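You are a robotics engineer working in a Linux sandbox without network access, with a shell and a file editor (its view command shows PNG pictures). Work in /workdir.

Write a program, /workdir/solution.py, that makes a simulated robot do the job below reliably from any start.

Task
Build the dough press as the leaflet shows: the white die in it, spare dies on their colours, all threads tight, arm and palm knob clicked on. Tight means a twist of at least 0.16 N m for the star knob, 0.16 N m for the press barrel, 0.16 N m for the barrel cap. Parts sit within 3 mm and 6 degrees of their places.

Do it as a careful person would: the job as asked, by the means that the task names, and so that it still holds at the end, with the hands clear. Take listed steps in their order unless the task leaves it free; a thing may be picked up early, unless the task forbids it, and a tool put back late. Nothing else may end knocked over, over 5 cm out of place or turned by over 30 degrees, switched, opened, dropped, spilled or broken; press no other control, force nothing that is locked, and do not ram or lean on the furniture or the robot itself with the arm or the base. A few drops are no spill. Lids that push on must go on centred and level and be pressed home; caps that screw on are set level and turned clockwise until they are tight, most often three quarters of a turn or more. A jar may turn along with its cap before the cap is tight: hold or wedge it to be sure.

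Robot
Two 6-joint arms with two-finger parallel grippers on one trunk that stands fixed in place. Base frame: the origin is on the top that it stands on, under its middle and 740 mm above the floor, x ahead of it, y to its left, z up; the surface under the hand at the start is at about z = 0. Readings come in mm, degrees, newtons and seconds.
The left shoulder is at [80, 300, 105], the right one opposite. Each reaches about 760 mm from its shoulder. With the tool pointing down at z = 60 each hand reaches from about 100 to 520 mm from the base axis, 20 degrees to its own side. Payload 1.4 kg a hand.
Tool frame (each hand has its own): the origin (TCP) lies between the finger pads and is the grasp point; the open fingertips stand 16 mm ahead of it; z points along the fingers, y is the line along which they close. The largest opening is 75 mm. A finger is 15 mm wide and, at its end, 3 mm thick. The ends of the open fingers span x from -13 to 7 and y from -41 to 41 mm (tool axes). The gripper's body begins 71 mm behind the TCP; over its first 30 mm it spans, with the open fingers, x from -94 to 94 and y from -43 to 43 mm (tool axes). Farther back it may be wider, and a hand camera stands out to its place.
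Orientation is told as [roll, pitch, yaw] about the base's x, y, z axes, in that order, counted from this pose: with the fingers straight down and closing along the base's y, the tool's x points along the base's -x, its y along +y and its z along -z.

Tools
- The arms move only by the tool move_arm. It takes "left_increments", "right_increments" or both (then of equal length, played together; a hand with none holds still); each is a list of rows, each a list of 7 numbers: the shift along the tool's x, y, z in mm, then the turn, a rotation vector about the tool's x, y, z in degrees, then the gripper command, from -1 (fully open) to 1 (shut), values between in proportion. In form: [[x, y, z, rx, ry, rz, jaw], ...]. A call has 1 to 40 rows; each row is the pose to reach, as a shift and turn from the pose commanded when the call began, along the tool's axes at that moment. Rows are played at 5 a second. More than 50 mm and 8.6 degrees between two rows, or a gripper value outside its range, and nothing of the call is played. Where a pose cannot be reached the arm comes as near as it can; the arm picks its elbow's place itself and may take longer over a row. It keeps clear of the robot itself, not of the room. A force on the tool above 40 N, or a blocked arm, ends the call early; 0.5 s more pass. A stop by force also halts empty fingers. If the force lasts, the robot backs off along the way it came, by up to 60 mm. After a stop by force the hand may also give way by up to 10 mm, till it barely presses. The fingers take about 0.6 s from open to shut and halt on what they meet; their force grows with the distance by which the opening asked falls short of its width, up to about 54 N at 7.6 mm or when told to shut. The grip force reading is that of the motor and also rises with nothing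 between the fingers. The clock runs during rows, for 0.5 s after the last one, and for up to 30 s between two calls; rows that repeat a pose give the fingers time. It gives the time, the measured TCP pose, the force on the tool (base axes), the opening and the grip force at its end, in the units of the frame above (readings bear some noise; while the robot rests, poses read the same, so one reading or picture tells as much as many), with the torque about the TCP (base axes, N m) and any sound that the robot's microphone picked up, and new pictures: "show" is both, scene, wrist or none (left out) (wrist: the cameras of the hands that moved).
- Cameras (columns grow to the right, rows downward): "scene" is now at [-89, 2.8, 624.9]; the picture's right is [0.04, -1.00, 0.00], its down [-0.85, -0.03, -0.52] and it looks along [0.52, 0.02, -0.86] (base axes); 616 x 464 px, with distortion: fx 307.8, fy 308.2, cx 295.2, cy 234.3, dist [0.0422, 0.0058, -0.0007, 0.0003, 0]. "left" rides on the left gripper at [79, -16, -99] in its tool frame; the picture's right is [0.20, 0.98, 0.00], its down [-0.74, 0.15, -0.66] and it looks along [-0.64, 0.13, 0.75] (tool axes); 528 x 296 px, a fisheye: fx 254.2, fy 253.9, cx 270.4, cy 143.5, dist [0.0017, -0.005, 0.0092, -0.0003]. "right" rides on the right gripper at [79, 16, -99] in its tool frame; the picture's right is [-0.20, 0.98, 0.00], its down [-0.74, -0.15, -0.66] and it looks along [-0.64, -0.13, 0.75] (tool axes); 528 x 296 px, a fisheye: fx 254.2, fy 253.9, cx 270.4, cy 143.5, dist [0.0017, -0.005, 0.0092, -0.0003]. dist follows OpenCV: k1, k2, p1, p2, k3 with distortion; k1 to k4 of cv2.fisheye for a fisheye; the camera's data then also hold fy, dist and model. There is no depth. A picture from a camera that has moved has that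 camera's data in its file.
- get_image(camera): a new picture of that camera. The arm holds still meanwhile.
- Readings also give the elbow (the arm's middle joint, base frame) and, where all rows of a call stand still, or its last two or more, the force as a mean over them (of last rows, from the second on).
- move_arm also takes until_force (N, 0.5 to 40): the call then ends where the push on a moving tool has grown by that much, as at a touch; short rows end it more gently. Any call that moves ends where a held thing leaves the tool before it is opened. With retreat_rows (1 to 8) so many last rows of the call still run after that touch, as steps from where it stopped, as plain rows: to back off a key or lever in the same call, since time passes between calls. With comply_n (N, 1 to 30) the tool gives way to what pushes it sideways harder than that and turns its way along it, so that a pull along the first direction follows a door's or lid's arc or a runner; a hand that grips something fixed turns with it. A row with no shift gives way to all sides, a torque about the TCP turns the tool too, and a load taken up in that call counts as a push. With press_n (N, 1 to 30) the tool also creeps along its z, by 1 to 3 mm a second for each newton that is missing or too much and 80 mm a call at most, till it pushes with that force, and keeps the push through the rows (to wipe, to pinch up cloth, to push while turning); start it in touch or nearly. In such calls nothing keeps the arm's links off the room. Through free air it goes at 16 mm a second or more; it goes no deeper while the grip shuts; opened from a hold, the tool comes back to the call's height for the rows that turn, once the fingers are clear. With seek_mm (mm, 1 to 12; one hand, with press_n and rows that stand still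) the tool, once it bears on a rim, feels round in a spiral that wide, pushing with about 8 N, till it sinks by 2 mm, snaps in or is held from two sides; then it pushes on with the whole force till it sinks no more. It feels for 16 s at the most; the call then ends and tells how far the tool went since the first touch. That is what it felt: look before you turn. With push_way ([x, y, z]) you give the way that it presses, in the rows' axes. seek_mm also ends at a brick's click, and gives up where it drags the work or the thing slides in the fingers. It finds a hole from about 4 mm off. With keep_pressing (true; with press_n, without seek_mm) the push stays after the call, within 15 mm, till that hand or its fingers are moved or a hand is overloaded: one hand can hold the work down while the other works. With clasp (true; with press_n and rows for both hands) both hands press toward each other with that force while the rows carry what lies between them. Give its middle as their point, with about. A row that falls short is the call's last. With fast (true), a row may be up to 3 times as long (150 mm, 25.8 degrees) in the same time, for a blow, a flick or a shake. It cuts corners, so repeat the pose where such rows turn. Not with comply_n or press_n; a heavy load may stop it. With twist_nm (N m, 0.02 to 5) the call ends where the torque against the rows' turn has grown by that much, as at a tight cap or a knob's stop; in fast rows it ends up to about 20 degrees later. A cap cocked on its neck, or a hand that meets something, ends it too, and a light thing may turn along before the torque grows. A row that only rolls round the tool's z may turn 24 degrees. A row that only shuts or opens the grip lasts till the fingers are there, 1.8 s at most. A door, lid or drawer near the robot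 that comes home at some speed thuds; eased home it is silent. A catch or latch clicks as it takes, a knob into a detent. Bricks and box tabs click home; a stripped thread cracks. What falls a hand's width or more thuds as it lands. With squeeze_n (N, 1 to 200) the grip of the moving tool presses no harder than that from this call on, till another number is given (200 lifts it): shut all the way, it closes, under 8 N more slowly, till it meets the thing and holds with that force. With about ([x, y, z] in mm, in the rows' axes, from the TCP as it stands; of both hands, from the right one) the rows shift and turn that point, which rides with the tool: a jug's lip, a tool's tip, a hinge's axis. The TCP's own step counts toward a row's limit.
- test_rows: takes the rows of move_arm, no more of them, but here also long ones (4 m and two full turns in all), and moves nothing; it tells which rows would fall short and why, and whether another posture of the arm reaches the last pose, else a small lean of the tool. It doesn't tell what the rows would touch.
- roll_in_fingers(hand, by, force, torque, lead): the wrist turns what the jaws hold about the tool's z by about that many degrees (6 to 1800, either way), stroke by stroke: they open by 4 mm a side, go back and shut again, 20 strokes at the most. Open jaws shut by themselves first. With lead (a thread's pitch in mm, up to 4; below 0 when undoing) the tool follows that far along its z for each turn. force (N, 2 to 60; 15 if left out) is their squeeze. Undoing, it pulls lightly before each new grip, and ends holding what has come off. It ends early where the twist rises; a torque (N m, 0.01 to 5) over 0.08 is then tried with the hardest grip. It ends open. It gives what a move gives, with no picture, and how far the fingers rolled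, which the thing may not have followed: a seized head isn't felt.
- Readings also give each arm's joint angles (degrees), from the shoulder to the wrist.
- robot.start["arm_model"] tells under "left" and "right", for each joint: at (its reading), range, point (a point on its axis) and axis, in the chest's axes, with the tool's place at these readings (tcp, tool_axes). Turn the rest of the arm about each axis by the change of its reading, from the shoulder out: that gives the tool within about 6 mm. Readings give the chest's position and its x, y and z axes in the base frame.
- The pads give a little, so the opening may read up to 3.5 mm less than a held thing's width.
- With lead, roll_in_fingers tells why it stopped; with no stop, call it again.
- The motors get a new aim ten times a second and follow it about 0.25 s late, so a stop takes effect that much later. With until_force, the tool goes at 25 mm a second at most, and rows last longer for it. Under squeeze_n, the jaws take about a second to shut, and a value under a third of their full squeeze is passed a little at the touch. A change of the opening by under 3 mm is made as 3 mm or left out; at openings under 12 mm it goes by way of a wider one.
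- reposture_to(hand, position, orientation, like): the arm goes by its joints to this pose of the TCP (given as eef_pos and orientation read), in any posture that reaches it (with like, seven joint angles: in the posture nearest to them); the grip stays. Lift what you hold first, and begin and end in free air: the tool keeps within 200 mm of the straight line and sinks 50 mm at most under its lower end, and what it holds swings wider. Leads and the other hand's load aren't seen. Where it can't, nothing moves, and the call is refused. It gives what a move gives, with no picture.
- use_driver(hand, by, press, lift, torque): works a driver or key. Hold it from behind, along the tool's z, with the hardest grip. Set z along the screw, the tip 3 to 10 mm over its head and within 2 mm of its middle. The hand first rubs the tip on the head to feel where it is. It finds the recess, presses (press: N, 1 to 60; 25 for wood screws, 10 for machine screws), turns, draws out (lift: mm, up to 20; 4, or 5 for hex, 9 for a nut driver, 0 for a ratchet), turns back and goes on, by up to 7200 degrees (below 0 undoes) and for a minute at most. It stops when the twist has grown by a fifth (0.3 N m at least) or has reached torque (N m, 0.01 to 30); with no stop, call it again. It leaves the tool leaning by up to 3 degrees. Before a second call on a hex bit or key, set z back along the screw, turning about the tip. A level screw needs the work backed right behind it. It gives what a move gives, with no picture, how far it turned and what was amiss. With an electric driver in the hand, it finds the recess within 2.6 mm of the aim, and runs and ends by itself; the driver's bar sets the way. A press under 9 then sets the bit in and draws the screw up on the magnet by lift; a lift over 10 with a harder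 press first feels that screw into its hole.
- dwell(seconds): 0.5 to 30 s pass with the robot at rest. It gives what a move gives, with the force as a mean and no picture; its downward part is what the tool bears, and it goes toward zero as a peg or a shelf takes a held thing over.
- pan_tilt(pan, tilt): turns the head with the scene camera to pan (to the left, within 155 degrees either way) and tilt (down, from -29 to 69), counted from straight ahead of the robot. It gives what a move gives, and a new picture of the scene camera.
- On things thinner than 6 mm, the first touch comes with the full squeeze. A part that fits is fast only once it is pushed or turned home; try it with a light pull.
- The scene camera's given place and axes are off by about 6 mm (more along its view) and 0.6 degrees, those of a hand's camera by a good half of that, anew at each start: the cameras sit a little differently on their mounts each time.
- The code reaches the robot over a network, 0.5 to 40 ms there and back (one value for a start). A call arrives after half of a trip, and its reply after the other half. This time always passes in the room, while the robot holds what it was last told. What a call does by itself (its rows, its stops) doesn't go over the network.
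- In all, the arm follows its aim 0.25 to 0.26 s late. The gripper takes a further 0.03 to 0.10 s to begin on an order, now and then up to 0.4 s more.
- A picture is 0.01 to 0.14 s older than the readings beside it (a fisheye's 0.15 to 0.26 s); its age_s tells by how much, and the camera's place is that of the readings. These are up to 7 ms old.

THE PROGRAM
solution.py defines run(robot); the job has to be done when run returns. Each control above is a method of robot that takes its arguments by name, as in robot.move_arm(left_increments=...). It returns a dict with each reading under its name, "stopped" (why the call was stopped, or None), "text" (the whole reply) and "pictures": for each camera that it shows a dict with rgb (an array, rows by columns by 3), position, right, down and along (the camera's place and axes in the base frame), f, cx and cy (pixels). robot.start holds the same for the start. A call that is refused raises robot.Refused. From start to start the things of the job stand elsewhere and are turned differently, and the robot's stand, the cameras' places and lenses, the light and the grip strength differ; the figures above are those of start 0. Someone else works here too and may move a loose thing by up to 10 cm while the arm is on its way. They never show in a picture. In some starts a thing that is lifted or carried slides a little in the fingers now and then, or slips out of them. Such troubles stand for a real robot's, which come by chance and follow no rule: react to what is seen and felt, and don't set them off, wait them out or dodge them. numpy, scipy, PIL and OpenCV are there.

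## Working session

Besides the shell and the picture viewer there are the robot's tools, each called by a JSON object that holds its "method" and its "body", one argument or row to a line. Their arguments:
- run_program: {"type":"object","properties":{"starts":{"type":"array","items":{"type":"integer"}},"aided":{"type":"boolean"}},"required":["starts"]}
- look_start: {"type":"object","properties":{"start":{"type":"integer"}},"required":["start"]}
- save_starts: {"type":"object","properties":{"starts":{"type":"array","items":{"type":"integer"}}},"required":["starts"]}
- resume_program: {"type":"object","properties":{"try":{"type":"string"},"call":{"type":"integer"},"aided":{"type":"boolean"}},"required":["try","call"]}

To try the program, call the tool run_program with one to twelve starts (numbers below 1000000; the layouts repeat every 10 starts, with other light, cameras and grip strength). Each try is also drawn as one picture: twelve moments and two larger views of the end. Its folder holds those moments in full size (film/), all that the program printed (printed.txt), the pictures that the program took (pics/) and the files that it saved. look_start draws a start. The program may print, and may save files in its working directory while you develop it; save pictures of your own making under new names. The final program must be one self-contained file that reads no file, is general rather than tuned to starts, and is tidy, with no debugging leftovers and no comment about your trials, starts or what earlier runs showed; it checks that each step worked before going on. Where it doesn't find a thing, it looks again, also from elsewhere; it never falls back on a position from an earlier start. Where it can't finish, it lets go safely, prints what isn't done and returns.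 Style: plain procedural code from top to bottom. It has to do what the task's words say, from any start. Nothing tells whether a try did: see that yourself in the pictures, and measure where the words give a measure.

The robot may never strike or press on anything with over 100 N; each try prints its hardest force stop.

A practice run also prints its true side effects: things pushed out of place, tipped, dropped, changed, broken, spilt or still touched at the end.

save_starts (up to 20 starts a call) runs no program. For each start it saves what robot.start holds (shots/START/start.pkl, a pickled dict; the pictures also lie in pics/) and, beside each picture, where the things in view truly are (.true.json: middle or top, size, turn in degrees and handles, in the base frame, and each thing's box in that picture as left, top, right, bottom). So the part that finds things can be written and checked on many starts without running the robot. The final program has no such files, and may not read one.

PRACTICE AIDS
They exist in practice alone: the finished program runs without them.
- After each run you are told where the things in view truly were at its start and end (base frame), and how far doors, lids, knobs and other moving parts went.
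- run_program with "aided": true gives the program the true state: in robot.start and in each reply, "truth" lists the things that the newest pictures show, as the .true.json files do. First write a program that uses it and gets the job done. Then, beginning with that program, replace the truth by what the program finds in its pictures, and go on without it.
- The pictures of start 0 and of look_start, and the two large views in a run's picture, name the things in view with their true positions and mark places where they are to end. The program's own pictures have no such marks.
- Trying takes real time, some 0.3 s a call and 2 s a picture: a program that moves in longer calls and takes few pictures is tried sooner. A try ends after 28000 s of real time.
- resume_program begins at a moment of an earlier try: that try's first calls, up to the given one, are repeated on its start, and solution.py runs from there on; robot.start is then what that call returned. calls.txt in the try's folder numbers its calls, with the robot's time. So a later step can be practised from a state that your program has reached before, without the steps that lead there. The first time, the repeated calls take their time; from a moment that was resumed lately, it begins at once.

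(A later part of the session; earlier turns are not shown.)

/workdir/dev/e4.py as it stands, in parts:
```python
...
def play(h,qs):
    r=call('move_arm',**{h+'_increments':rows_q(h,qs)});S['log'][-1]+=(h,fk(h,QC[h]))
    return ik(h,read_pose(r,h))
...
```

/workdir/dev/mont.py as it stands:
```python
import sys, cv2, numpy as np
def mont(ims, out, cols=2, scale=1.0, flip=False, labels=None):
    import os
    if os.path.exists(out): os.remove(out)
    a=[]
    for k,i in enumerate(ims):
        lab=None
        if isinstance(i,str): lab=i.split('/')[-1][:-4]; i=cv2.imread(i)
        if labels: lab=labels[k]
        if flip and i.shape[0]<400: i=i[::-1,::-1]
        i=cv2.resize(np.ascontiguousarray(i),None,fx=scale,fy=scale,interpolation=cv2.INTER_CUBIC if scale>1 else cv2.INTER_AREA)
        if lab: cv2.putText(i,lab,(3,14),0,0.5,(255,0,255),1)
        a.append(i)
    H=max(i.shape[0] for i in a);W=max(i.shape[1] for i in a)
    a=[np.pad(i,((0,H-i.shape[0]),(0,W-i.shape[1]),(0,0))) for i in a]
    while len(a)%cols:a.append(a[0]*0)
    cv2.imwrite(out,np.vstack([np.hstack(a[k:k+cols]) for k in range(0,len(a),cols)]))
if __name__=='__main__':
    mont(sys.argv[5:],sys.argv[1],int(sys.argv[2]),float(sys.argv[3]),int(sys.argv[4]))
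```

View /workdir/pics/a.png

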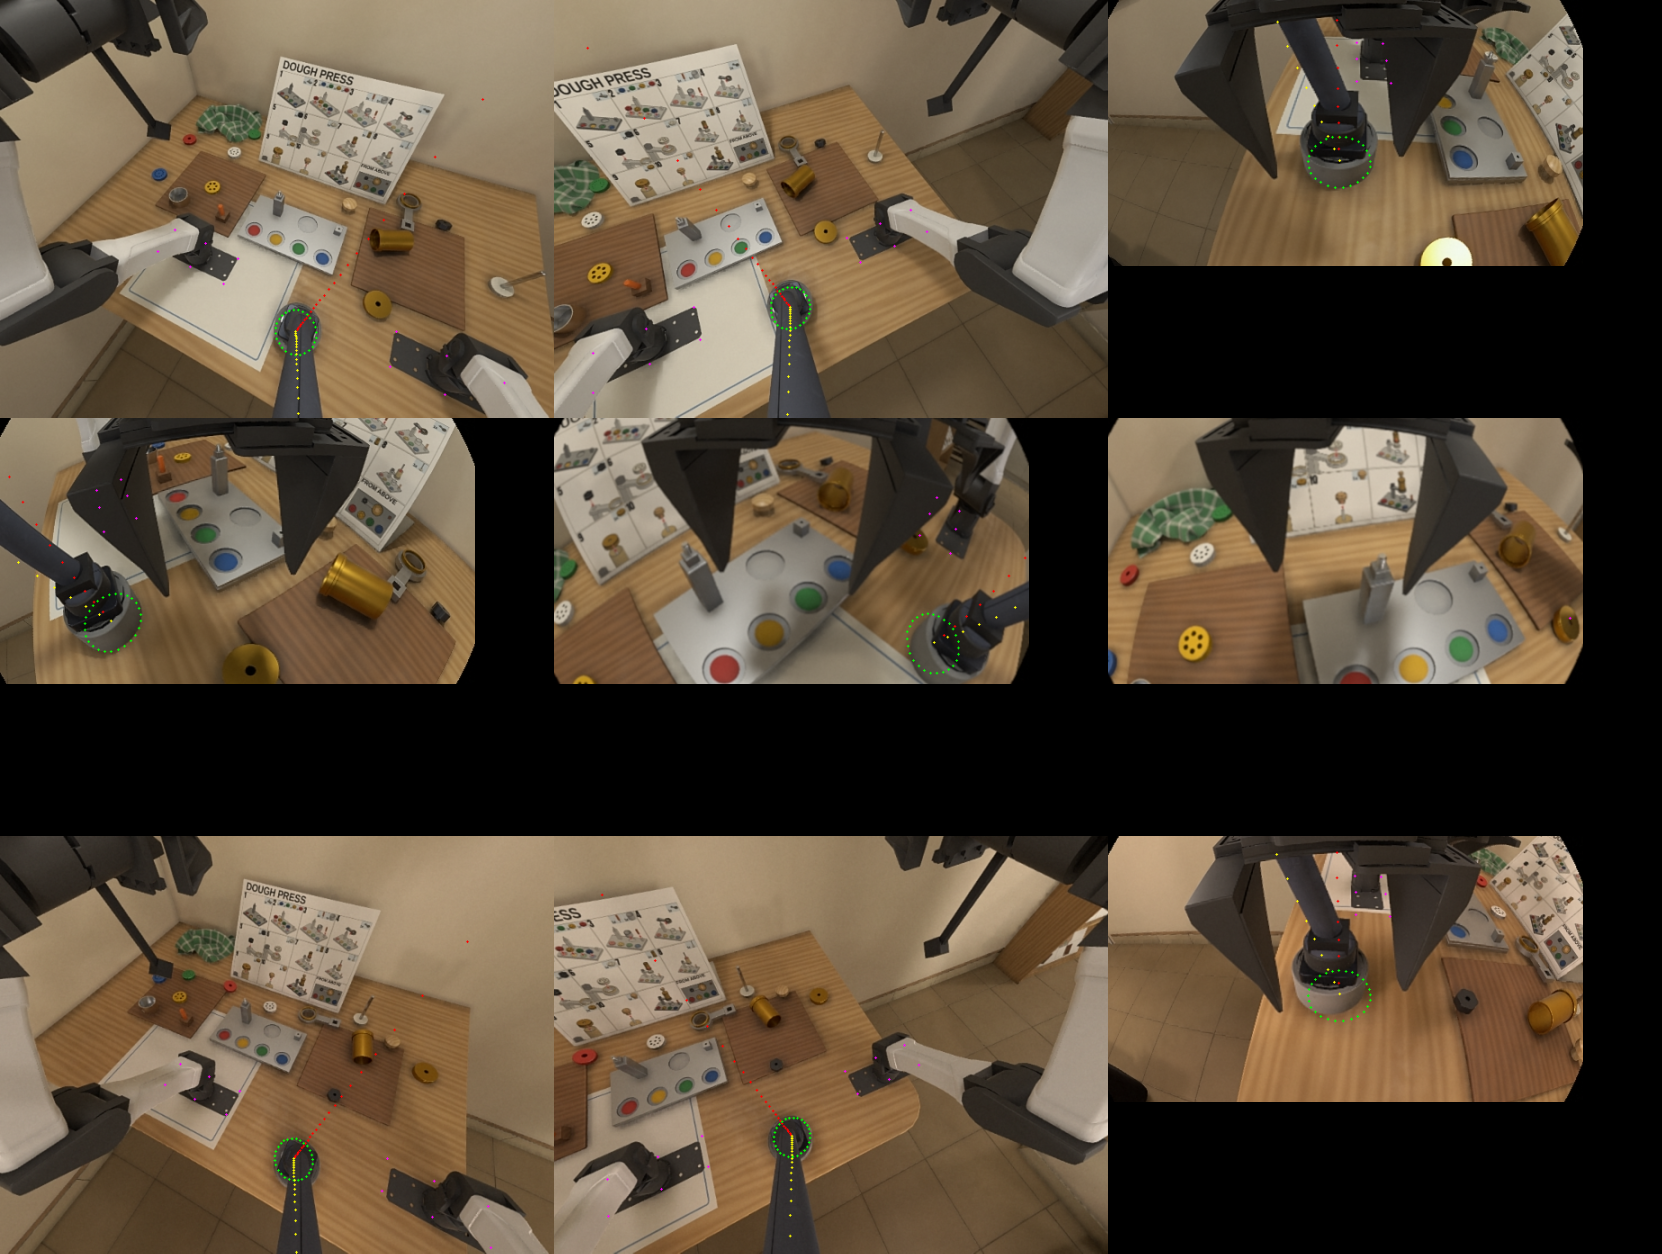

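```bash
cd /workdir
mkdir -p src; cat > src/10_geometry.py <<'E'
"""Builds the dough press: the left hand assembles, the right hand passes parts over.

Lengths are in mm, angles in degrees, poses are 4 x 4 matrices in the base frame.
"""
import itertools

import cv2
import numpy as np
from numpy.linalg import inv, norm
from scipy.spatial import ConvexHull
from scipy.spatial.transform import Rotation

JOB = {}


# ---------------------------------------------------------------- poses

def shift(x=0.0, y=0.0, z=0.0):
    x, y, z = np.broadcast_arrays(x, y, z)
    T = np.tile(np.eye(4), x.shape + (1, 1))
    T[..., 0, 3], T[..., 1, 3], T[..., 2, 3] = x, y, z
    return T


def turn(axis, degrees):
    i = ('xyz'.index(axis) + 1) % 3
    j = (i + 1) % 3
    a = np.radians(degrees)
    T = np.tile(np.eye(4), np.shape(a) + (1, 1))
    T[..., i, i] = T[..., j, j] = np.cos(a)
    T[..., j, i], T[..., i, j] = np.sin(a), -np.sin(a)
    return T


def apply(T, points):
    return points @ np.swapaxes(T[..., :3, :3], -1, -2) + T[..., None, :3, 3]


def unit(v):
    return v / np.maximum(norm(v, axis=-1, keepdims=True), 1e-9)


def angle(y, x):
    return np.degrees(np.arctan2(y, x))


def twist(v):
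    """The pose given by a shift and a rotation vector."""
    v = np.asarray(v, float)
    T = shift(v[..., 0], v[..., 1], v[..., 2])
    T[..., :3, :3] = Rotation.from_rotvec(v[..., 3:], degrees=True).as_matrix()
    return T


def untwist(T):
    return np.concatenate([T[..., :3, 3], Rotation.from_matrix(T[..., :3, :3]).as_rotvec(degrees=True)], -1)


def adjoint(T):
    """Carries a small twist in the frame T over to the frame that T is given in."""
    A = np.zeros((6, 6))
    A[:3, :3] = A[3:, 3:] = T[:3, :3]
    A[:3, 3:] = np.radians(np.cross(T[:3, 3], T[:3, :3].T).T)
    return A


def spread(mm, degrees):
    return np.diag(np.r_[np.broadcast_to(mm, 3), np.broadcast_to(degrees, 3)] ** 2.0)


def lean(T):
    """The angle between a pose's z axis and the vertical."""
    return angle(np.hypot(T[..., 0, 2], T[..., 1, 2]), T[..., 2, 2])


DOWN = np.diag([-1.0, 1.0, -1.0, 1.0])


# ---------------------------------------------------------------- arm kinematics

SIDE = {'left': 1.0, 'right': -1.0}
SHOULDER, UPPER_ARM, FOREARM, FOREARM_RISE, WRIST, PALM, FINGER_OFFSET = 20.0, 264.0, 245.0, 60.0, 74.0, 166.1, 44.3
LOWEST = np.array([-95.0, -60.0, 26.0, -80.0, 15.0, -112.0])
HIGHEST = np.array([125.0, 105.0, 165.0, 83.0, 165.0, 112.0])


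def link_frames(hand, q):
    """The frames of the six joints and of the tool."""
    s, q = SIDE[hand], np.asarray(q, float)
    steps = (shift(60, 300 * s, 105) @ turn('z', -s * q[..., 0]), shift(SHOULDER) @ turn('y', q[..., 1]),
             shift(z=UPPER_ARM) @ turn('y', q[..., 2]), shift(-FOREARM_RISE, 0, FOREARM) @ turn('y', q[..., 3]),
             shift(z=WRIST) @ turn('x', s * (90 - q[..., 4])), turn('z', -s * q[..., 5]), shift(FINGER_OFFSET, 0, PALM))
    return list(itertools.accumulate(steps, np.matmul))


def forward(hand, q):
    return link_frames(hand, q)[-1]


def inverse(hand, T):
    """Joint angles for tool poses; the elbow comes out straight where a pose is too far."""
    s = SIDE[hand]
    T = shift(-60, -300 * s, -105) @ T @ shift(-FINGER_OFFSET, 0, -PALM)
    swing = angle(T[..., 1, 3], T[..., 0, 3])
    T = shift(-SHOULDER) @ turn('z', -swing) @ T
    pitch = angle(T[..., 0, 2], T[..., 2, 2]) % 360
    aside = -np.degrees(np.arcsin(np.clip(T[..., 1, 2], -1, 1)))
    rest = turn('x', -aside) @ turn('y', -pitch) @ T
    x = T[..., 0, 3] - WRIST * np.sin(np.radians(pitch))
    z = T[..., 2, 3] - WRIST * np.cos(np.radians(pitch))
    length = np.hypot(FOREARM, FOREARM_RISE)
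    bend = np.arccos(np.clip((x * x + z * z - UPPER_ARM ** 2 - length ** 2) / (2 * UPPER_ARM * length), -1, 1))
    upper = angle(x, z) - angle(length * np.sin(bend), UPPER_ARM + length * np.cos(bend))
    elbow = np.degrees(bend) + angle(FOREARM_RISE, FOREARM)
    return np.stack([-s * swing, upper, elbow, pitch - upper - elbow, 90 - s * aside,
                     -s * angle(rest[..., 1, 0], rest[..., 0, 0])], -1)


def joint_twists(hand, q):
    """The tool's twist in the base frame per degree of each joint, and each joint's lever to the hand's weight."""
    frames = link_frames(hand, q)
    s = SIDE[hand]
    axes = np.array([F[:3, k] * sign for F, k, sign in zip(frames, (2, 1, 1, 1, 0, 2), (-s, 1, 1, 1, -s, -s))])
    points = np.array([F[:3, 3] for F in frames[:6]])
    weight = apply(frames[-1], np.array([[-20.0, 0, -85]]))
    levers = (axes * np.cross(weight - points, [0, 0, -0.001])).sum(1)
    return np.c_[np.radians(np.cross(points, axes)), axes].T, levers


E
cat > src/20_shapes.py <<'E'
# ---------------------------------------------------------------- shapes
# A shape has edges (point, direction, radius of rounding, weight) to match with pictures, and convex solids
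# (sign, planes, cylinder) that hide things and are in the way.

def ring(r, z, x=0.0, y=0.0, weight=1.0, rounding=0.0):
    a = np.linspace(0, 2 * np.pi, int(max(12, 2.2 * r)), endpoint=False)
    c, s, o = np.cos(a), np.sin(a), np.zeros_like(a)
    r, z = r - abs(rounding), z - rounding
    return np.vstack([np.c_[x + r * c, y + r * s, z + o, -s, c, o, o + k, o + weight] for k in {rounding, -rounding}])


def line(p, q, weight=1.0, radius=0.0, gap=3.0):
    p, q = np.array(p, float), np.array(q, float)
    n = int(max(2, norm(q - p) / gap))
    along = (np.arange(n)[:, None] + 0.5) / n
    return np.c_[p + along * (q - p), np.tile(unit(q - p), (n, 1)), np.full(n, radius), np.full(n, weight)]


def flanks(r, z0, z1, x=0.0, y=0.0, weight=1.0):
    return np.vstack([line((x, y, z0), (x, y, z1), weight, k) for k in (r, -r)])


def corners(a, b, x=0.0, y=0.0):
    return [(x + a, y + b), (x - a, y + b), (x - a, y - b), (x + a, y - b)]


def outline(points, z, weight=1.0, gap=3.0):
    return np.vstack([line((*points[k - 1], z), (*points[k], z), weight, gap=gap) for k in range(len(points))])


def uprights(points, z0, z1, weight=1.0):
    return np.vstack([line((*p, z0), (*p, z1), weight) for p in points])


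def drum(r, z0, z1, x=0.0, y=0.0, sign=1):
    return sign, np.array([[0, 0, 1, -z1], [0, 0, -1, z0]], float), (x, y, r)


def hull(points, sign=1):
    return sign, np.unique(ConvexHull(points).equations.round(6), axis=0), None


def prism(points, z0, z1, sign=1):
    return hull([(*p, z) for p in points for z in (z0, z1)], sign)


def shape(edges, solids, **facts):
    edges = np.vstack(edges)
    middle = (edges[:, :3].min(0) + edges[:, :3].max(0)) / 2
    size = (norm(edges[:, :3] - middle, axis=1) + abs(edges[:, 6])).max()
    return {'edges': edges, 'solids': solids, 'middle': middle, 'size': size, **facts}


def distance(solids, points):
    """How far points lie outside the solids; below 0 inside."""
    out = np.full(points.shape[:-1], np.inf)
    for sign, planes, cylinder in solids:
        d = (points @ planes[:, :3].T + planes[:, 3]).max(-1)
        if cylinder:
            d = np.maximum(d, np.hypot(points[..., 0] - cylinder[0], points[..., 1] - cylinder[1]) - cylinder[2])
        out = np.minimum(out, d) if sign > 0 else np.maximum(out, -d)
    return out


def blocked(solids, points, eye, grown):
    """Which points the solids, grown by so much, hide from the eye."""
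    way = unit(eye - points)
    probes = []
    for sign, planes, cylinder in solids:
        if sign < 0:
            continue
        slope = way @ planes[:, :3].T + 1e-9
        t = -(points @ planes[:, :3].T + planes[:, 3] - grown) / slope
        near, far = np.where(slope < 0, t, 0.6).max(1), np.where(slope > 0, t, np.inf).min(1)
        if cylinder:
            p, d = points[:, :2] - cylinder[:2], way[:, :2]
            a, b = (d * d).sum(1) + 1e-9, (p * d).sum(1)
            root = np.sqrt(np.maximum(b * b - a * ((p * p).sum(1) - (cylinder[2] + grown) ** 2), 0))
            near, far = np.maximum(near, (-b - root) / a), np.minimum(far, (root - b) / a)
        probes += [np.maximum(near, 0.6) + 0.1, far - 0.1]
    t = np.clip(np.stack(probes, 1), 0.6, norm(eye - points, axis=1, keepdims=True))
    return (distance(solids, points[:, None] + t[..., None] * way[:, None]) < grown).any(1)


POCKETS = {'red die': -99.0, 'yellow die': -33.0, 'green die': 33.0, 'blue die': 99.0}
POCKET_ROW, POST, PRESS_AXIS, PIN_BLOCK = -42.0, (-60.0, 36.0), (30.0, 36.0), (112.0, 45.0)
PLATE_TOP, POCKET_FLOOR, POST_TOP, TENON_TOP, STUD_TOP, BLOCK_TOP = 16.0, 11.5, 93.5, 105.3, 120.0, 38.0


def stand_shape():
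    edges = [outline(corners(134, 74), PLATE_TOP, 0.7, 5), ring(27.1, PLATE_TOP, *PRESS_AXIS),
             ring(2.3, BLOCK_TOP, *PIN_BLOCK), flanks(3.75, TENON_TOP, STUD_TOP - 2, *POST)]
    solids = [prism(corners(134, 74), 0, PLATE_TOP), drum(27.1, POCKET_FLOOR, 30, *PRESS_AXIS, -1)]
    for x in POCKETS.values():
        edges += [ring(16.8, 11.7, x, POCKET_ROW, 2), ring(23.85, PLATE_TOP, x, POCKET_ROW)]
        solids.append(drum(23.85, POCKET_FLOOR, 30, x, POCKET_ROW, -1))
    for place, half, z0, z1 in ((POST, 11.5, PLATE_TOP, POST_TOP), (POST, 6.85, POST_TOP, TENON_TOP),
                                (PIN_BLOCK, 8.85, PLATE_TOP, BLOCK_TOP)):
        square = corners(half, half, *place)
        edges += [uprights(square, z0, z1), outline(square, z1), outline(square, z0, 0.5)]
        solids.append(prism(square, 0, z1))
    return shape(edges, solids + [drum(3.75, 0, STUD_TOP, *POST)])


def arm_shape():
    block, bar = corners(15.8, 15.8), corners(21.5, 10.8, 37.3)
    edges = [ring(26.8, 19.7, 90), ring(23.4, 19.7, 90), ring(26.8, 11.5, 90), ring(33, 11.5, 90), ring(33, 0, 90, 0, 0.5),
             ring(18.7, 14.8, 90), ring(23.4, 14.8, 90, 0, 0.5), ring(18.7, 0, 90, 0, 0.5), outline(block, 11.5, 1.5),
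             outline(block, 0, 0.7), uprights(block, 0, 11.5, 0.5), outline(corners(7.35, 7.35), 11.5, 2, 2.5)]
    edges += [line((15.8, y, z), (59, y, z), weight) for y in (10.8, -10.8) for z, weight in ((11.3, 1.5), (0.5, 0.7))]
    solids = [drum(33, 0, 11.5, 90), drum(26.8, 0, 19.7, 90), prism(block, 0, 11.5), prism(bar, 0.5, 11.3),
              drum(23.4, 14.8, 30, 90, 0, -1), drum(18.7, -1, 30, 90, 0, -1), prism(corners(7.35, 7.35), -1, 30, -1)]
    return shape(edges, solids)


def hand_shape(opening):
    edges, solids = [], [prism(corners(52, 94, -42), -130, -66)]
    for s in (1, -1):
        tip = [(x, y, 15.1) for x in (6.7, -5.9) for y in (0, 2.7)]
        knee = [(7.4, 7.1, -12.6), (9.3, 0, -12.6), (-26.1, 0, -12.6), (-26.1, 5, -12.6)]
        root = [(9, 30, -50), (14.5, 30, -70), (14.5, 0, -70), (-70, 0, -70), (-70, 20, -70)]
        slider = [(x, y, z) for x in (16, -60) for y in (-30, 30) for z in (-60, -70)]
        ends = [(-5.9, 0, 15), (-34.4, 0, -24), (6.7, 2.7, 15.1), (7.4, 7.1, -12.6), (7.4, 18.6, -40), (6.7, 0, 15.1)]
        tip, knee, root, slider, ends = ((np.array(p) + (0, opening / 2, 0)) * (1, s, 1) for p in (tip, knee, root, slider, ends))
        solids += [hull(np.r_[tip, knee]), hull(np.r_[knee, root]), hull(slider)]
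        edges += [line(ends[a], ends[b], gap=2.5) for a, b in ((0, 1), (2, 3), (3, 4), (5, 0), (5, 2))]
    return shape(edges, solids, size=400.0)


def leaflet_shape():
    sheet = [(-96, -210, 0), (-96, 210, 0), (38, 210, 265), (38, -210, 265)]
    return shape([line(sheet[k - 1], sheet[k], gap=8) for k in range(4)], [hull(sheet + [(97, -210, 0), (97, 210, 0)])])


HEXAGON = [(18.4 * np.cos(a), 18.4 * np.sin(a)) for a in np.radians(np.arange(0, 360, 60))]
DIE = shape([ring(23, 12, rounding=2), ring(23, 0, weight=0.6, rounding=-2), flanks(23, 2, 10)], [drum(23, 0.6, 11.4)])
BOARD = shape([outline(corners(125, 125), 8, gap=6)], [prism(corners(125, 125), 0, 8)])
SHAPES = {
    'stand': stand_shape(), 'leaflet': leaflet_shape(), 'left board': BOARD, 'right board': BOARD,
    'red die': DIE, 'yellow die': DIE, 'green die': DIE, 'blue die': DIE, 'white die': DIE,
    'cleaning pin': shape([ring(6.5, 61), ring(6.5, 21.5), flanks(6.5, 21.5, 61)], [drum(6.5, 21.5, 61), drum(1.5, 0, 22)]),
    'drip cup': shape([ring(26, 33), ring(23.9, 33), ring(26, 1, weight=0.5), ring(23.9, 3, weight=0.4), flanks(26, 1, 33)],
                      [drum(26, 0, 33), drum(23.9, 3, 40, sign=-1)]),
    'press arm': arm_shape(),
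    'star knob': shape([outline(HEXAGON, 19, gap=2.5), outline(HEXAGON, 0, 0.7, 2.5), uprights(HEXAGON, 0, 19, 0.4), ring(3.9, 19)],
                       [prism(HEXAGON, 0, 19)]),
    'barrel': shape([ring(30, 0), ring(27.9, 0, weight=0.5), ring(30, 12), flanks(30, 0, 12), flanks(26.5, 12, 85),
                     ring(26.5, 85), ring(24.3, 85, weight=0.7)],
                    [drum(30, 0, 12), drum(26.5, 1, 85), drum(24.3, -1, 90, sign=-1), drum(27.9, -1, 8, sign=-1)]),
    'plunger': shape([ring(23, 10), ring(23, 0, weight=0.5), flanks(23, 0, 10), flanks(4.9, 10, 115), ring(4.9, 115), ring(4.9, 10)],
                     [drum(23, 0, 10), drum(4.9, 0, 115)]),
    'barrel cap': shape([ring(30, 16), ring(5.45, 16), ring(30, 0, weight=0.6), flanks(30, 0, 16)],
                        [drum(30, 0, 16), drum(5.45, -1, 20, sign=-1)]),
    'palm knob': shape([ring(20, 18), ring(20, 29), flanks(20, 18, 29), ring(13, 34, weight=0.4), ring(9.5, 0), flanks(9.5, 0, 18)],
                       [drum(20, 18, 29), drum(16.5, 18, 31.5), drum(13, 18, 34), drum(9.5, 0, 18)]),
}


E
cat > src/30_vision.py <<'E'
# ---------------------------------------------------------------- matching shapes with pictures
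# Here a pose T is that of a shape in the camera's frame, and its uncertainty that of a twist in the shape's own frame.

def project(picture, points):
    k = picture['dist']
    if picture['model'] == 'fisheye':
        r = np.maximum(np.hypot(points[..., 0], points[..., 1]), 1e-9)
        a = np.arctan2(r, points[..., 2])
        scale = a * (1 + a ** 2 * (k[0] + a ** 2 * (k[1] + a ** 2 * (k[2] + a ** 2 * k[3])))) / r
        x, y = points[..., 0] * scale, points[..., 1] * scale
    else:
        depth = np.maximum(points[..., 2], 1e-3)
        x, y = points[..., 0] / depth, points[..., 1] / depth
        r = np.minimum(x * x + y * y, 9.0)
        scale = 1 + r * (k[0] + r * (k[1] + r * k[4]))
        x, y = x * scale + 2 * k[2] * x * y + k[3] * (r + 2 * x * x), y * scale + 2 * k[3] * x * y + k[2] * (r + 2 * y * y)
    return np.stack([picture['f'] * x + picture['cx'], picture['fy'] * y + picture['cy']], -1)


def in_frame(picture, pixels):
    height, width = picture['rgb'].shape[:2]
    inside = ((pixels > 4) & (pixels < (width - 5, height - 5))).all(-1)
    if picture['model'] == 'fisheye':
        inside &= norm(pixels - (picture['cx'], picture['cy']), axis=-1) < 1.03 * picture['f']
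    return inside


def edge_points(form, T):
    """The shape's edge points, those on roundings moved to the outline as the camera sees it."""
    points, ways, radius = form['edges'][:, :3], form['edges'][:, 3:6], form['edges'][:, 6:7]
    sight = inv(T)[:3, 3] - points
    sight -= ways * (sight * ways).sum(1, keepdims=True)
    c = np.clip(radius / (norm(sight, axis=1, keepdims=True) + 1e-9), -1, 1)
    return points + radius * (unit(sight) * c + np.cross(ways, unit(sight)) * np.sqrt(1 - c * c))


def unhidden(points, others):
    """Which points (in the camera's frame) none of the other shapes hides."""
    free = np.ones(len(points), bool)
    for form, T, grown in others:
        middle = apply(T, form['middle'][None])[0]
        near = np.flatnonzero(free & (norm(np.cross(unit(points), middle), axis=1) < form['size'] + grown))
        if len(near):
            free[near] = ~blocked(form['solids'], apply(inv(T), points[near]), inv(T)[:3, 3], grown)
    return free


def visible(picture, form, T, others):
    points = apply(T, edge_points(form, T))
    index = np.flatnonzero(in_frame(picture, project(picture, points)) & (points[:, 2] > 10))
    return index[unhidden(points[index], [(form, T, -0.15)] + others)]


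def edge_normals(picture, form, T, index):
    points = edge_points(form, T)[index]
    pixels = project(picture, apply(T, points))
    way = unit(project(picture, apply(T, points + 0.2 * form['edges'][index, 3:6])) - pixels)
    return points, pixels, np.c_[-way[:, 1], way[:, 0]]


def prepare(picture):
    """Adds to a picture its brightness and colour channels and the strength of its edges in eight directions."""
    smooth = cv2.GaussianBlur(picture['rgb'].astype(np.float32), (0, 0), 0.6)
    channels = smooth @ np.array([[0.33, 0.34, 0.33], [1, -1, 0], [0.5, 0.5, -1]], np.float32).T
    level = cv2.GaussianBlur(channels[..., 0], (0, 0), 2.5) + 25
    gx, gy = (cv2.Sobel(channels, -1, k, 1 - k, scale=1 / 8) / level[..., None] for k in (1, 0))
    even, odd = (gx * gx - gy * gy).sum(-1), 2 * (gx * gy).sum(-1)
    power = np.hypot(even, odd) + 1e-9
    ridges = [power / (power + FAINT ** 2) * (0.5 + 0.5 * (even * np.cos(a) + odd * np.sin(a)) / power) ** 4
              for a in np.arange(8, dtype=np.float32) * np.pi / 4]
    return {**picture, 'smooth': smooth, 'channels': channels, 'level': level, 'ridges': {0: np.array(ridges)}}


def ridge_maps(picture, width):
    if width not in picture['ridges']:
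        disc = cv2.getStructuringElement(cv2.MORPH_ELLIPSE, (int(width) | 1,) * 2)
        maps = np.array([cv2.GaussianBlur(cv2.dilate(m, disc), (0, 0), 0.7 * width) for m in picture['ridges'][0]])
        picture['ridges'][width] = maps - 0.6 * maps.mean(0)
    return picture['ridges'][width]


def search(picture, form, T, cov, others, count):
    """The poses around T whose edges fall best on the picture's, by random search from coarse to fine."""
    index = visible(picture, form, T, others)
    if len(index) < 12:
        return []
    index = index[::max(1, len(index) // 90)]
    points, pixels, normals = edge_normals(picture, form, T, index)
    facing = np.round(angle(normals[:, 1], normals[:, 0]) / 22.5).astype(int) % 8
    weights = form['edges'][index, 7] / form['edges'][index, 7].sum()
    root = np.linalg.cholesky(cov + 1e-8 * np.eye(6))
    random = np.random.default_rng(0)

    def seen_at(draws):
        return project(picture, apply(T @ twist(draws @ root.T), points))

    def merit(draws, width):
        at = np.clip(np.round(seen_at(draws)), 0, np.array(picture['level'].shape[::-1]) - 1).astype(int)
        return ridge_maps(picture, width)[facing, at[..., 1], at[..., 0]] @ weights - 0.002 * (draws ** 2).sum(1)

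    draws = random.normal(size=(count, 6))
    wander = np.sqrt(((seen_at(draws[:40]) - pixels) ** 2).sum(-1).mean()) + 1e-6
    widths = [w for w in (6, 4, 2.5, 1.5, 1) if w <= max(1.5, wander / 2.5)]
    draws = draws[np.argsort(-merit(draws, widths[0]))[:12]]
    for width in widths:
        for _ in range(3):
            steps = random.normal(size=(len(draws), 20, 6)) * random.uniform(0.3, 1.3, (len(draws), 20, 1))
            steps[:, 0] = 0
            tries = draws[:, None] + steps * min(0.7, 1.3 * width / wander)
            merits = merit(tries.reshape(-1, 6), width).reshape(len(draws), -1)
            draws = tries[np.arange(len(draws)), merits.argmax(1)]
        draws = draws[np.argsort(-merits.max(1))[:max(3, len(draws) * 2 // 3)]]
    return list(T @ twist(draws[:2] @ root.T))


FAINT = 0.04
ACROSS = np.arange(-6, 6.01, 0.5)


def nearest_edges(picture, pixels, normals, reach):
    """For each pixel, how far along its normal the picture has an edge, and how clear that is."""
    profiles = 0
    for k in (-1, 0, 1):
        at = (pixels + k * normals[:, ::-1] * (1, -1))[:, None] + normals[:, None] * ACROSS[:, None]
        profiles += cv2.remap(picture['channels'], at.astype(np.float32), None, cv2.INTER_CUBIC, borderMode=cv2.BORDER_REPLICATE)
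    level = cv2.remap(picture['level'], pixels[:, None].astype(np.float32), None, cv2.INTER_LINEAR, borderMode=cv2.BORDER_REPLICATE)
    slope = norm(profiles[:, 2:] - profiles[:, :-2], axis=-1) / (3 * level)
    before, here, after = slope[:, :-2], slope[:, 1:-1], slope[:, 2:]
    peak = (here >= before) & (here > after)
    offset = ACROSS[2:-2] + 0.25 * peak * (before - after) / np.minimum(before - 2 * here + after, -1e-6)
    clear = peak * here ** 2 / (here ** 2 + FAINT ** 2)
    best = np.arange(len(pixels)), (clear * np.sqrt(here) * np.exp(-0.5 * (offset / reach) ** 2)).argmax(1)
    return offset[best], clear[best]


def refine(picture, form, T, expected, cov, others):
    """Draws the shape's edges on to the picture's; gives the pose, how well it matches and what it tells."""
    prior = inv(cov + 1e-8 * np.eye(6))
    for k, reach in enumerate((2.5, 2.0, 1.5, 1.2, 1.0, 0.8, 0.8)):
        if k in (0, 3):
            index = visible(picture, form, T, others)
            if len(index) < 12:
                return None
        points, pixels, normals = edge_normals(picture, form, T, index)
        offset, clear = nearest_edges(picture, pixels, normals, reach)
        slopes = np.stack([((project(picture, apply(T, points + 0.01 * e)) - pixels) * normals).sum(1) * 100 for e in np.eye(3)], 1)
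        slopes = np.c_[slopes, np.radians(np.cross(points, slopes))]
        weights = form['edges'][index, 7]
        trusted = slopes.T * (weights * clear / (1 + (offset / (0.7 * reach)) ** 2) ** 2 / 0.5)
        information, pull = trusted @ slopes, trusted @ offset
        away = untwist(inv(expected) @ T)
        step = np.linalg.solve(information + prior, pull - prior @ away)
        T = T @ twist(step)
    hits = clear * np.exp(-0.5 * (offset / 0.8) ** 2)
    return {'pose': T, 'information': information, 'pull': pull - information @ step, 'match': hits @ weights / weights.sum(),
            'amount': weights.sum(), 'strain': away @ prior @ away, 'pixels': pixels, 'hits': hits}


def fit(picture, form, T, cov, others, count=800):
    fits = [refine(picture, form, start, T, cov, others) for start in search(picture, form, T, cov, others, count) + [T]]
    return max(filter(None, fits), key=lambda f: f['match'] * f['amount'] ** 0.3 * (1 - 0.004 * f['strain']), default=None)


E
cat > src/40_belief.py <<'E'
# ---------------------------------------------------------------- what is known
# One Kalman filter holds the arms' errors and the poses of cameras and things. Each pose is given in the frame of
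# what the thing is on (None: the table), and has six rows of the covariance.

BENDS = np.array([0, 0, 0, 0, 0, 0, 0, 0.8, 0.8, 3, 4, 0, -0.22, -0.04, -0.03, -0.04, -0.14, -0.12])
BEND_DOUBT = np.array([2, 1.5, 1.5, 2, 2, 2.5, 0, 1, 1, 2, 2, 0, 0.05, 0.03, 0.03, 0.04, 0.04, 0.04])
WOBBLE = spread(0.5, 0.18)
MOUNT = spread((2.5, 2.5, 4.5), 0.35)


def new_rows(cov):
    """Adds rows to the filter and returns their slice."""
    n = len(JOB['cov'])
    JOB['cov'] = np.pad(JOB['cov'], (0, len(cov)))
    JOB['cov'][n:, n:] = cov
    return slice(n, n + len(cov))


def believe(name, pose, cov, on=None):
    """Sets where a thing is, and forgets what was known of it."""
    rows = JOB['things'][name]['rows'] if name in JOB['things'] else new_rows(cov)
    JOB['cov'][rows] = JOB['cov'][:, rows] = 0
    JOB['cov'][rows, rows] = cov
    JOB['things'][name] = {'pose': pose, 'on': on, 'rows': rows}


def doubt(name, cov):
    rows = JOB['things'][name]['rows']
    JOB['cov'][rows, rows] += cov


def read_pose(hand):
    reading = JOB['reading']
    roll, pitch, yaw = reading[hand + '_orientation']
    return shift(*reading[hand + '_eef_pos']) @ turn('z', yaw) @ turn('y', pitch) @ turn('x', roll) @ DOWN


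def given_pose(picture):
    T = shift(*picture['position'])
    left, _, right = np.linalg.svd(np.array([picture['right'], picture['down'], picture['along']]).T)
    T[:3, :3] = left @ right
    return T


def bend_terms(hand, q, strain):
    """What a joint's true angle differs from its motor's by: an offset, sag under the hand's weight, and play."""
    return np.c_[np.eye(6), np.diag(joint_twists(hand, q)[1]), np.diag(np.tanh(np.broadcast_to(strain, 6) / 0.4))]


def posture(hand):
    """The true joint angles."""
    arm = JOB[hand]
    return arm['motors'] + bend_terms(hand, arm['motors'], arm['command'] - arm['motors']) @ arm['bends']


def locate(name):
    """A thing's pose, and the twist by which each row of the filter moves it."""
    if name is None:
        return np.eye(4), np.zeros((6, len(JOB['cov'])))
    thing = JOB['things'][name]
    T, slopes = locate(thing['on'])
    if name in SIDE:
        arm, q = JOB[name], posture(name)
        slopes[:, arm['rows']] = adjoint(T) @ joint_twists(name, q)[0] @ bend_terms(name, q, arm['command'] - arm['motors'])
        T = T @ forward(name, q)
    T = T @ thing['pose']
    slopes[:, thing['rows']] += adjoint(T)
    return T, slopes


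def where(name):
    if name is None:
        return np.eye(4)
    thing = JOB['things'][name]
    return where(thing['on']) @ (forward(name, posture(name)) @ thing['pose'] if name in SIDE else thing['pose'])


def relative(name, to):
    """A thing's pose in another's frame, the slopes of that pose, and its uncertainty."""
    (T, slopes), (base, base_slopes) = locate(name), locate(to)
    slopes = adjoint(inv(T)) @ (slopes - base_slopes)
    return inv(base) @ T, slopes, slopes @ JOB['cov'] @ slopes.T


def learn(name, to, measured, information, pull=np.zeros(6)):
    """Takes in a measurement of a thing's pose in another's frame."""
    change = np.zeros(len(JOB['cov']))
    for _ in range(2):
        T, slopes, cov = relative(name, to)
        gain = JOB['cov'] @ slopes.T @ inv(np.eye(6) + information @ cov)
        step = gain @ (information @ (untwist(inv(T) @ measured) + slopes @ change) + pull) - change
        change += step
        for thing in JOB['things'].values():
            thing['pose'] = thing['pose'] @ twist(step[thing['rows']])
        for hand in SIDE:
            JOB[hand]['bends'] = JOB[hand]['bends'] + step[JOB[hand]['rows']]
    cov = JOB['cov'] - gain @ information @ slopes @ JOB['cov']
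    JOB['cov'] = (cov + cov.T) / 2


def learn_fit(name, camera, found, coarseness=1.0):
    """Takes in a fit, allowing for what the shapes and pictures are off by."""
    T, middle = found['pose'], form_of(name)['middle']
    far = norm(apply(T, middle[None])) / 150
    carry = adjoint(shift(*middle))
    floor = carry @ spread(0.15 * far * coarseness, 0.15 * coarseness) @ carry.T
    sight = np.r_[unit(middle - inv(T)[:3, 3]), 0, 0, 0]
    soften = inv(np.eye(6) + found['information'] @ (floor + np.outer(sight, sight) * (0.6 * far * coarseness) ** 2))
    learn(name, camera, T, soften @ found['information'], soften @ found['pull'])


def fade_wobble(hand):
    """The part of the tool's error that no term explains holds only near the posture in which it was seen."""
    arm, tool = JOB[hand], JOB['things'][hand]
    keep = 0.97 * np.exp(-norm(arm['motors'] - arm['seen at']) / 30)
    arm['seen at'] = arm['motors']
    tool['pose'] = twist(keep * untwist(tool['pose']))
    JOB['cov'][tool['rows']] *= keep
    JOB['cov'][:, tool['rows']] *= keep
    doubt(hand, (1 - keep ** 2) * WOBBLE)


def form_of(name):
    return hand_shape(JOB['reading'][name + '_opening']) if name in SIDE else SHAPES[name]


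def known_things():
    return [name for name in SHAPES if name in JOB['things']]


def covers(camera, but):
    """The shapes that may hide a thing from a camera."""
    view = inv(where(camera))
    return [(form_of(name), view @ where(name), 1.5 if name in SIDE else -0.3)
            for name in known_things() + list(SIDE) if name != but and 'board' not in name]


def start_belief():
    JOB.update(cov=np.zeros((0, 0)), things={})
    for hand in SIDE:
        motors = inverse(hand, read_pose(hand))
        JOB[hand] = {'motors': motors, 'command': motors, 'seen at': motors, 'bends': BENDS, 'sag': np.zeros(6),
                     'rows': new_rows(np.diag(BEND_DOUBT ** 2)), 'opening': 75.0, 'adrift': True}
        foot = adjoint(shift(60, 300 * SIDE[hand]))
        believe(hand + ' foot', np.eye(4), foot @ spread((1, 1, 2), (0.6, 0.6, 0)) @ foot.T)
        believe(hand, np.eye(4), WOBBLE, hand + ' foot')
        believe(hand + ' camera', inv(read_pose(hand)) @ given_pose(JOB['reading']['pictures'][hand]), MOUNT, hand)
    believe('head', np.eye(4), spread(0, 0))
    believe('scene camera', np.eye(4), spread((5, 5, 9), 0.6), 'head')


E
cat > dev/lib.py <<'E'
import glob,pickle,sys,time,json,os
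for _f in sorted(glob.glob('/workdir/src/*.py')): exec(compile(open(_f).read(),_f,'exec'))
from mont import mont
np.set_printoptions(precision=2,suppress=True,linewidth=200)
TRUE={'dough press stand':'stand','dough press leaflet':'leaflet','die board':'left board','press parts board':'right board','steel drip cup':'drip cup','press plunger':'plunger','press barrel':'barrel',**{c+' press die':c+' die' for c in('red','yellow','green','blue','white')}}
def truths(r): return {TRUE.get(t['name'],t['name']):t for t in r.get('truth',[])}
def true_pose(n,t):
    R=turn('z',t['yaw']+(90 if n=='leaflet' else 0));c=t['centre']
    if n in('stand','leaflet','left board','right board'): return shift(c[0],c[1],0)@R
    return shift(*c)@R@shift(-53.5*(n=='press arm'),0,-t['size'][2]/2)
def load(run):
    L=pickle.load(open(glob.glob(f'/workdir/runs/{run}*/log.pkl')[0],'rb'));out=[];last=None
    for k,l in enumerate(L):
        r=l[2]
        if 'left_eef_pos' in r:last=r
        for c,p in r.get('pictures',{}).items(): out.append(dict(p,cam=c,r=last,k=k+1,truth=truths(r)))
    return out
def draw(pic,fits,k=2,flip=True):
    im=cv2.resize(np.ascontiguousarray(pic['rgb'][...,::-1]),None,fx=k,fy=k,interpolation=cv2.INTER_CUBIC)
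    for f in filter(None,fits):
        for u,g in zip(f['pixels'],f['hits']):
            x,y=np.round((u+.5)*k-.5).astype(int)
            if x>=0 and y>=0: im[max(y-(k>2),0):y+1,max(x-(k>2),0):x+1]=(0,255,0) if g>.4 else (255,0,255)
    return im[::-1,::-1].copy() if pic['model']=='fisheye' and flip else im
def crop(pic,f,out=200,k=4,pad=8):
    im=draw(pic,[f],k,False);u=(f['pixels']+.5)*k;c=(u.max(0)+u.min(0))/2;w=int((u.max(0)-u.min(0)).max()+2*pad*k)
    im=cv2.resize(cv2.getRectSubPix(im,(w,w),tuple(map(float,c))),(out,out),interpolation=cv2.INTER_AREA)
    return im[::-1,::-1].copy() if pic['model']=='fisheye' else im
SURVEY=['006_start20']+[f'007_start2{k}' for k in range(1,6)]+[f'008_start2{k}' for k in range(6,10)]
E
cd dev; cat > t3.py <<'E'
from lib import *
ims=[]
for s in (0,3,8,13):
    r=pickle.load(open(f'../shots/{s}/start.pkl','rb'));JOB['reading']=r;start_belief()
    for h in SIDE:
        t=time.time();p=prepare(r['pictures'][h]);t1=time.time()
        T,_,cov=relative(h,h+' camera');M=form_of(h)
        f=fit(p,dict(M,solids=[drum(1,500,501)]),T,cov,[]);m0=JOB['things'][h+' camera']['pose']
        learn_fit(h,h+' camera',f)
        print(s,h,round(f['match'],2),untwist(inv(m0)@JOB['things'][h+' camera']['pose']),np.sqrt(np.diag(relative(h,h+' camera')[2])),round(t1-t,2),round(time.time()-t1,2))
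        v,u=np.mgrid[0:296:4,0:528:4];uv=np.c_[u.ravel(),v.ravel()].astype(float);xy=(uv-(p['cx'],p['cy']))/p['f'];a=norm(xy,axis=1,keepdims=True)
        P=np.c_[unit(xy)*np.sin(a),np.cos(a)]*300
        free=unhidden(P,[(M,relative(h,h+' camera')[0],1.5)])&in_frame(p,uv)
        ims.append(draw(p,[f,dict(pixels=uv[~free],hits=uv[~free,0]*0)],2))
mont(ims[:4],'../pics/a.png',2,.8)
E
python3 t3.py
```

```text
0 left 0.85 [ 2.4   2.14  7.66 -0.38  0.18  0.03] [0.38 0.18 0.45 0.21 0.22 0.26] 0.02 0.06
0 right 0.94 [-1.37  1.92  3.42 -0.23  0.15  0.42] [0.4  0.18 0.44 0.2  0.22 0.25] 0.01 0.04
3 left 0.9 [-1.22 -1.94 -8.16  0.25 -0.07 -0.13] [0.44 0.19 0.5  0.2  0.23 0.26] 0.01 0.04
3 right 0.93 [ 4.38  2.34 -6.49  0.08  0.23  0.02] [0.42 0.2  0.49 0.2  0.22 0.26] 0.01 0.04
8 left 0.88 [-1.08  0.71  2.4  -0.24 -0.02 -0.02] [0.4  0.19 0.46 0.2  0.22 0.25] 0.01 0.04
8 right 0.94 [-0.47 -0.26 -0.57  0.01 -0.03  0.08] [0.41 0.18 0.45 0.2  0.22 0.25] 0.01 0.04
13 left 0.93 [ 0.26  1.78 -5.1  -0.21  0.02  0.09] [0.42 0.19 0.48 0.2  0.22 0.25] 0.01 0.04
13 right 0.93 [ 0.36  1.78  0.39 -0.03 -0.05 -0.36] [0.41 0.19 0.46 0.2  0.22 0.26] 0.01 0.04
```

View /workdir/pics/a.png

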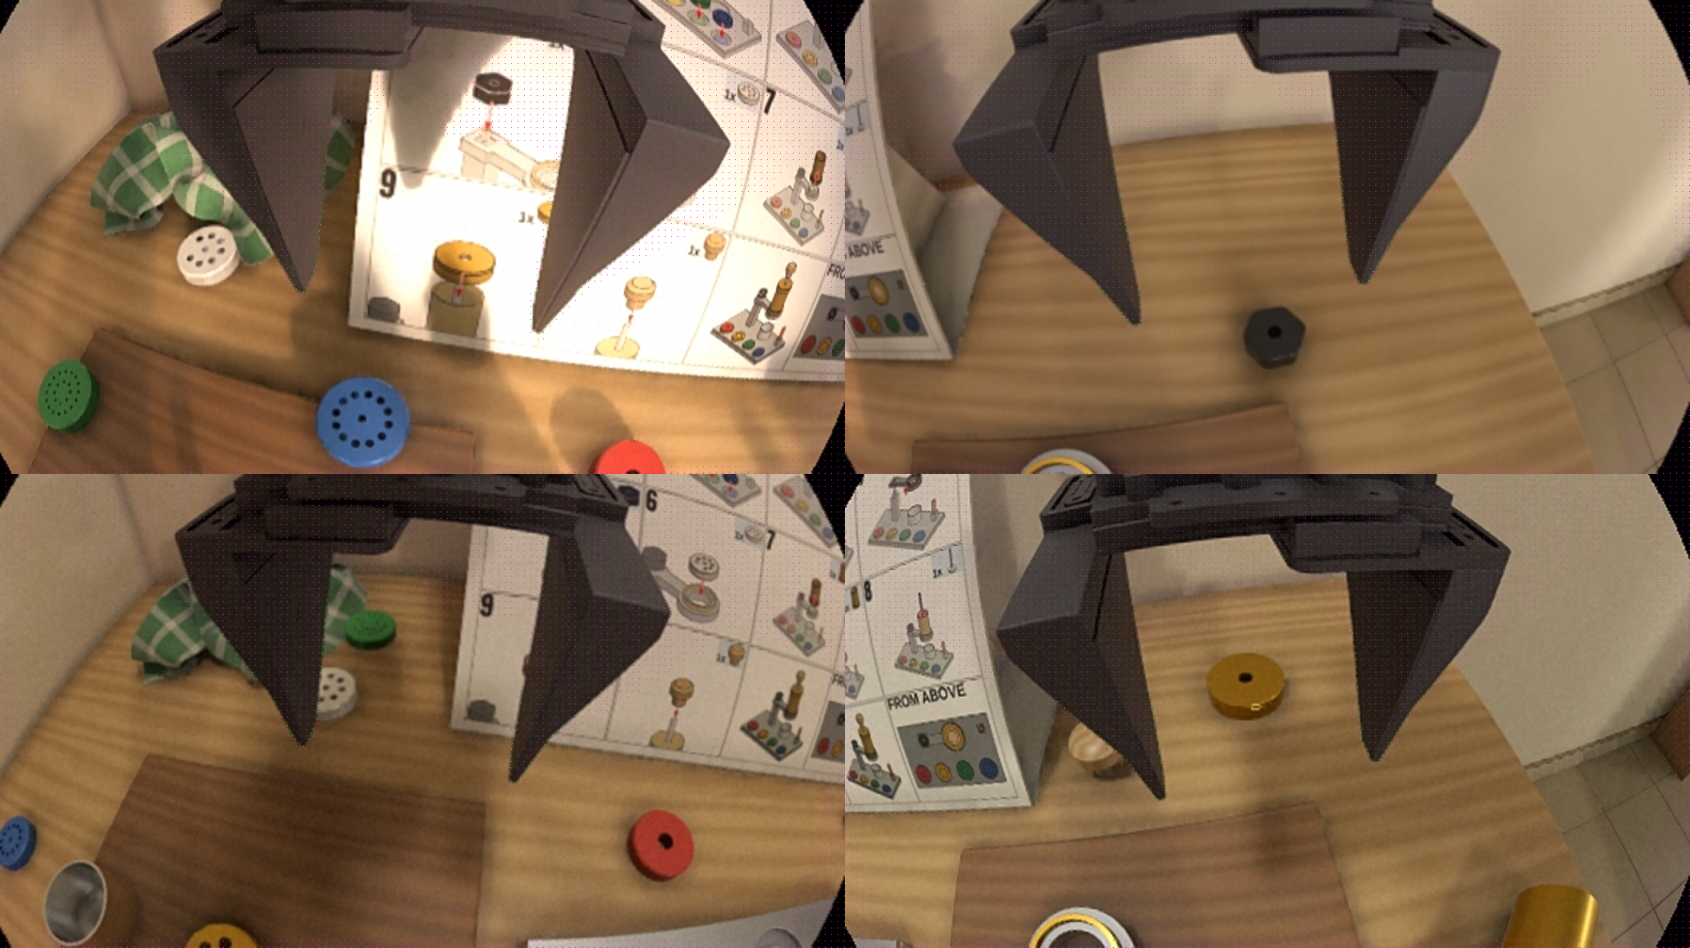

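```bash
cd /workdir/dev; cat > t4.py <<'E'
from lib import *
import matplotlib
E
python3 -c "import matplotlib" 2>&1 | tail -1; cat > t4.py <<'E'
from lib import *
def all_scenes():
    out=[]
    for run in SURVEY:
        P=[p for p in load(run) if p['cam']=='scene'];T={}
        for p in P:T.update(p['truth'])
        out+=[(run[-2:],p,T) for p in P]
    for s in range(20):
        r=pickle.load(open(f'../shots/{s}/start.pkl','rb'))
        out.append((str(s),r['pictures']['scene'],truths({'truth':json.load(open(f'../shots/{s}/pics/000_scene.true.json'))['things']})))
    return out
X,Y=np.meshgrid(np.arange(700,-100,-2.),np.arange(780,-520,-2.),indexing='ij')
def rect(p,z):
    uv=project(p,apply(inv(given_pose(p)),np.stack([X,Y,X*0+z],-1).reshape(-1,3))).reshape(*X.shape,2).astype(np.float32)
    return cv2.remap(p['rgb'],uv,None,cv2.INTER_CUBIC)
if __name__=='__main__':
    A=all_scenes()
    mont([rect(p,12)[...,::-1] for n,p,T in A[0:20:2]+A[21:40:9]][:12],'../pics/a.png',3,.9)
E
python3 t4.py
```

```text
ModuleNotFoundError: No module named 'matplotlib'
```

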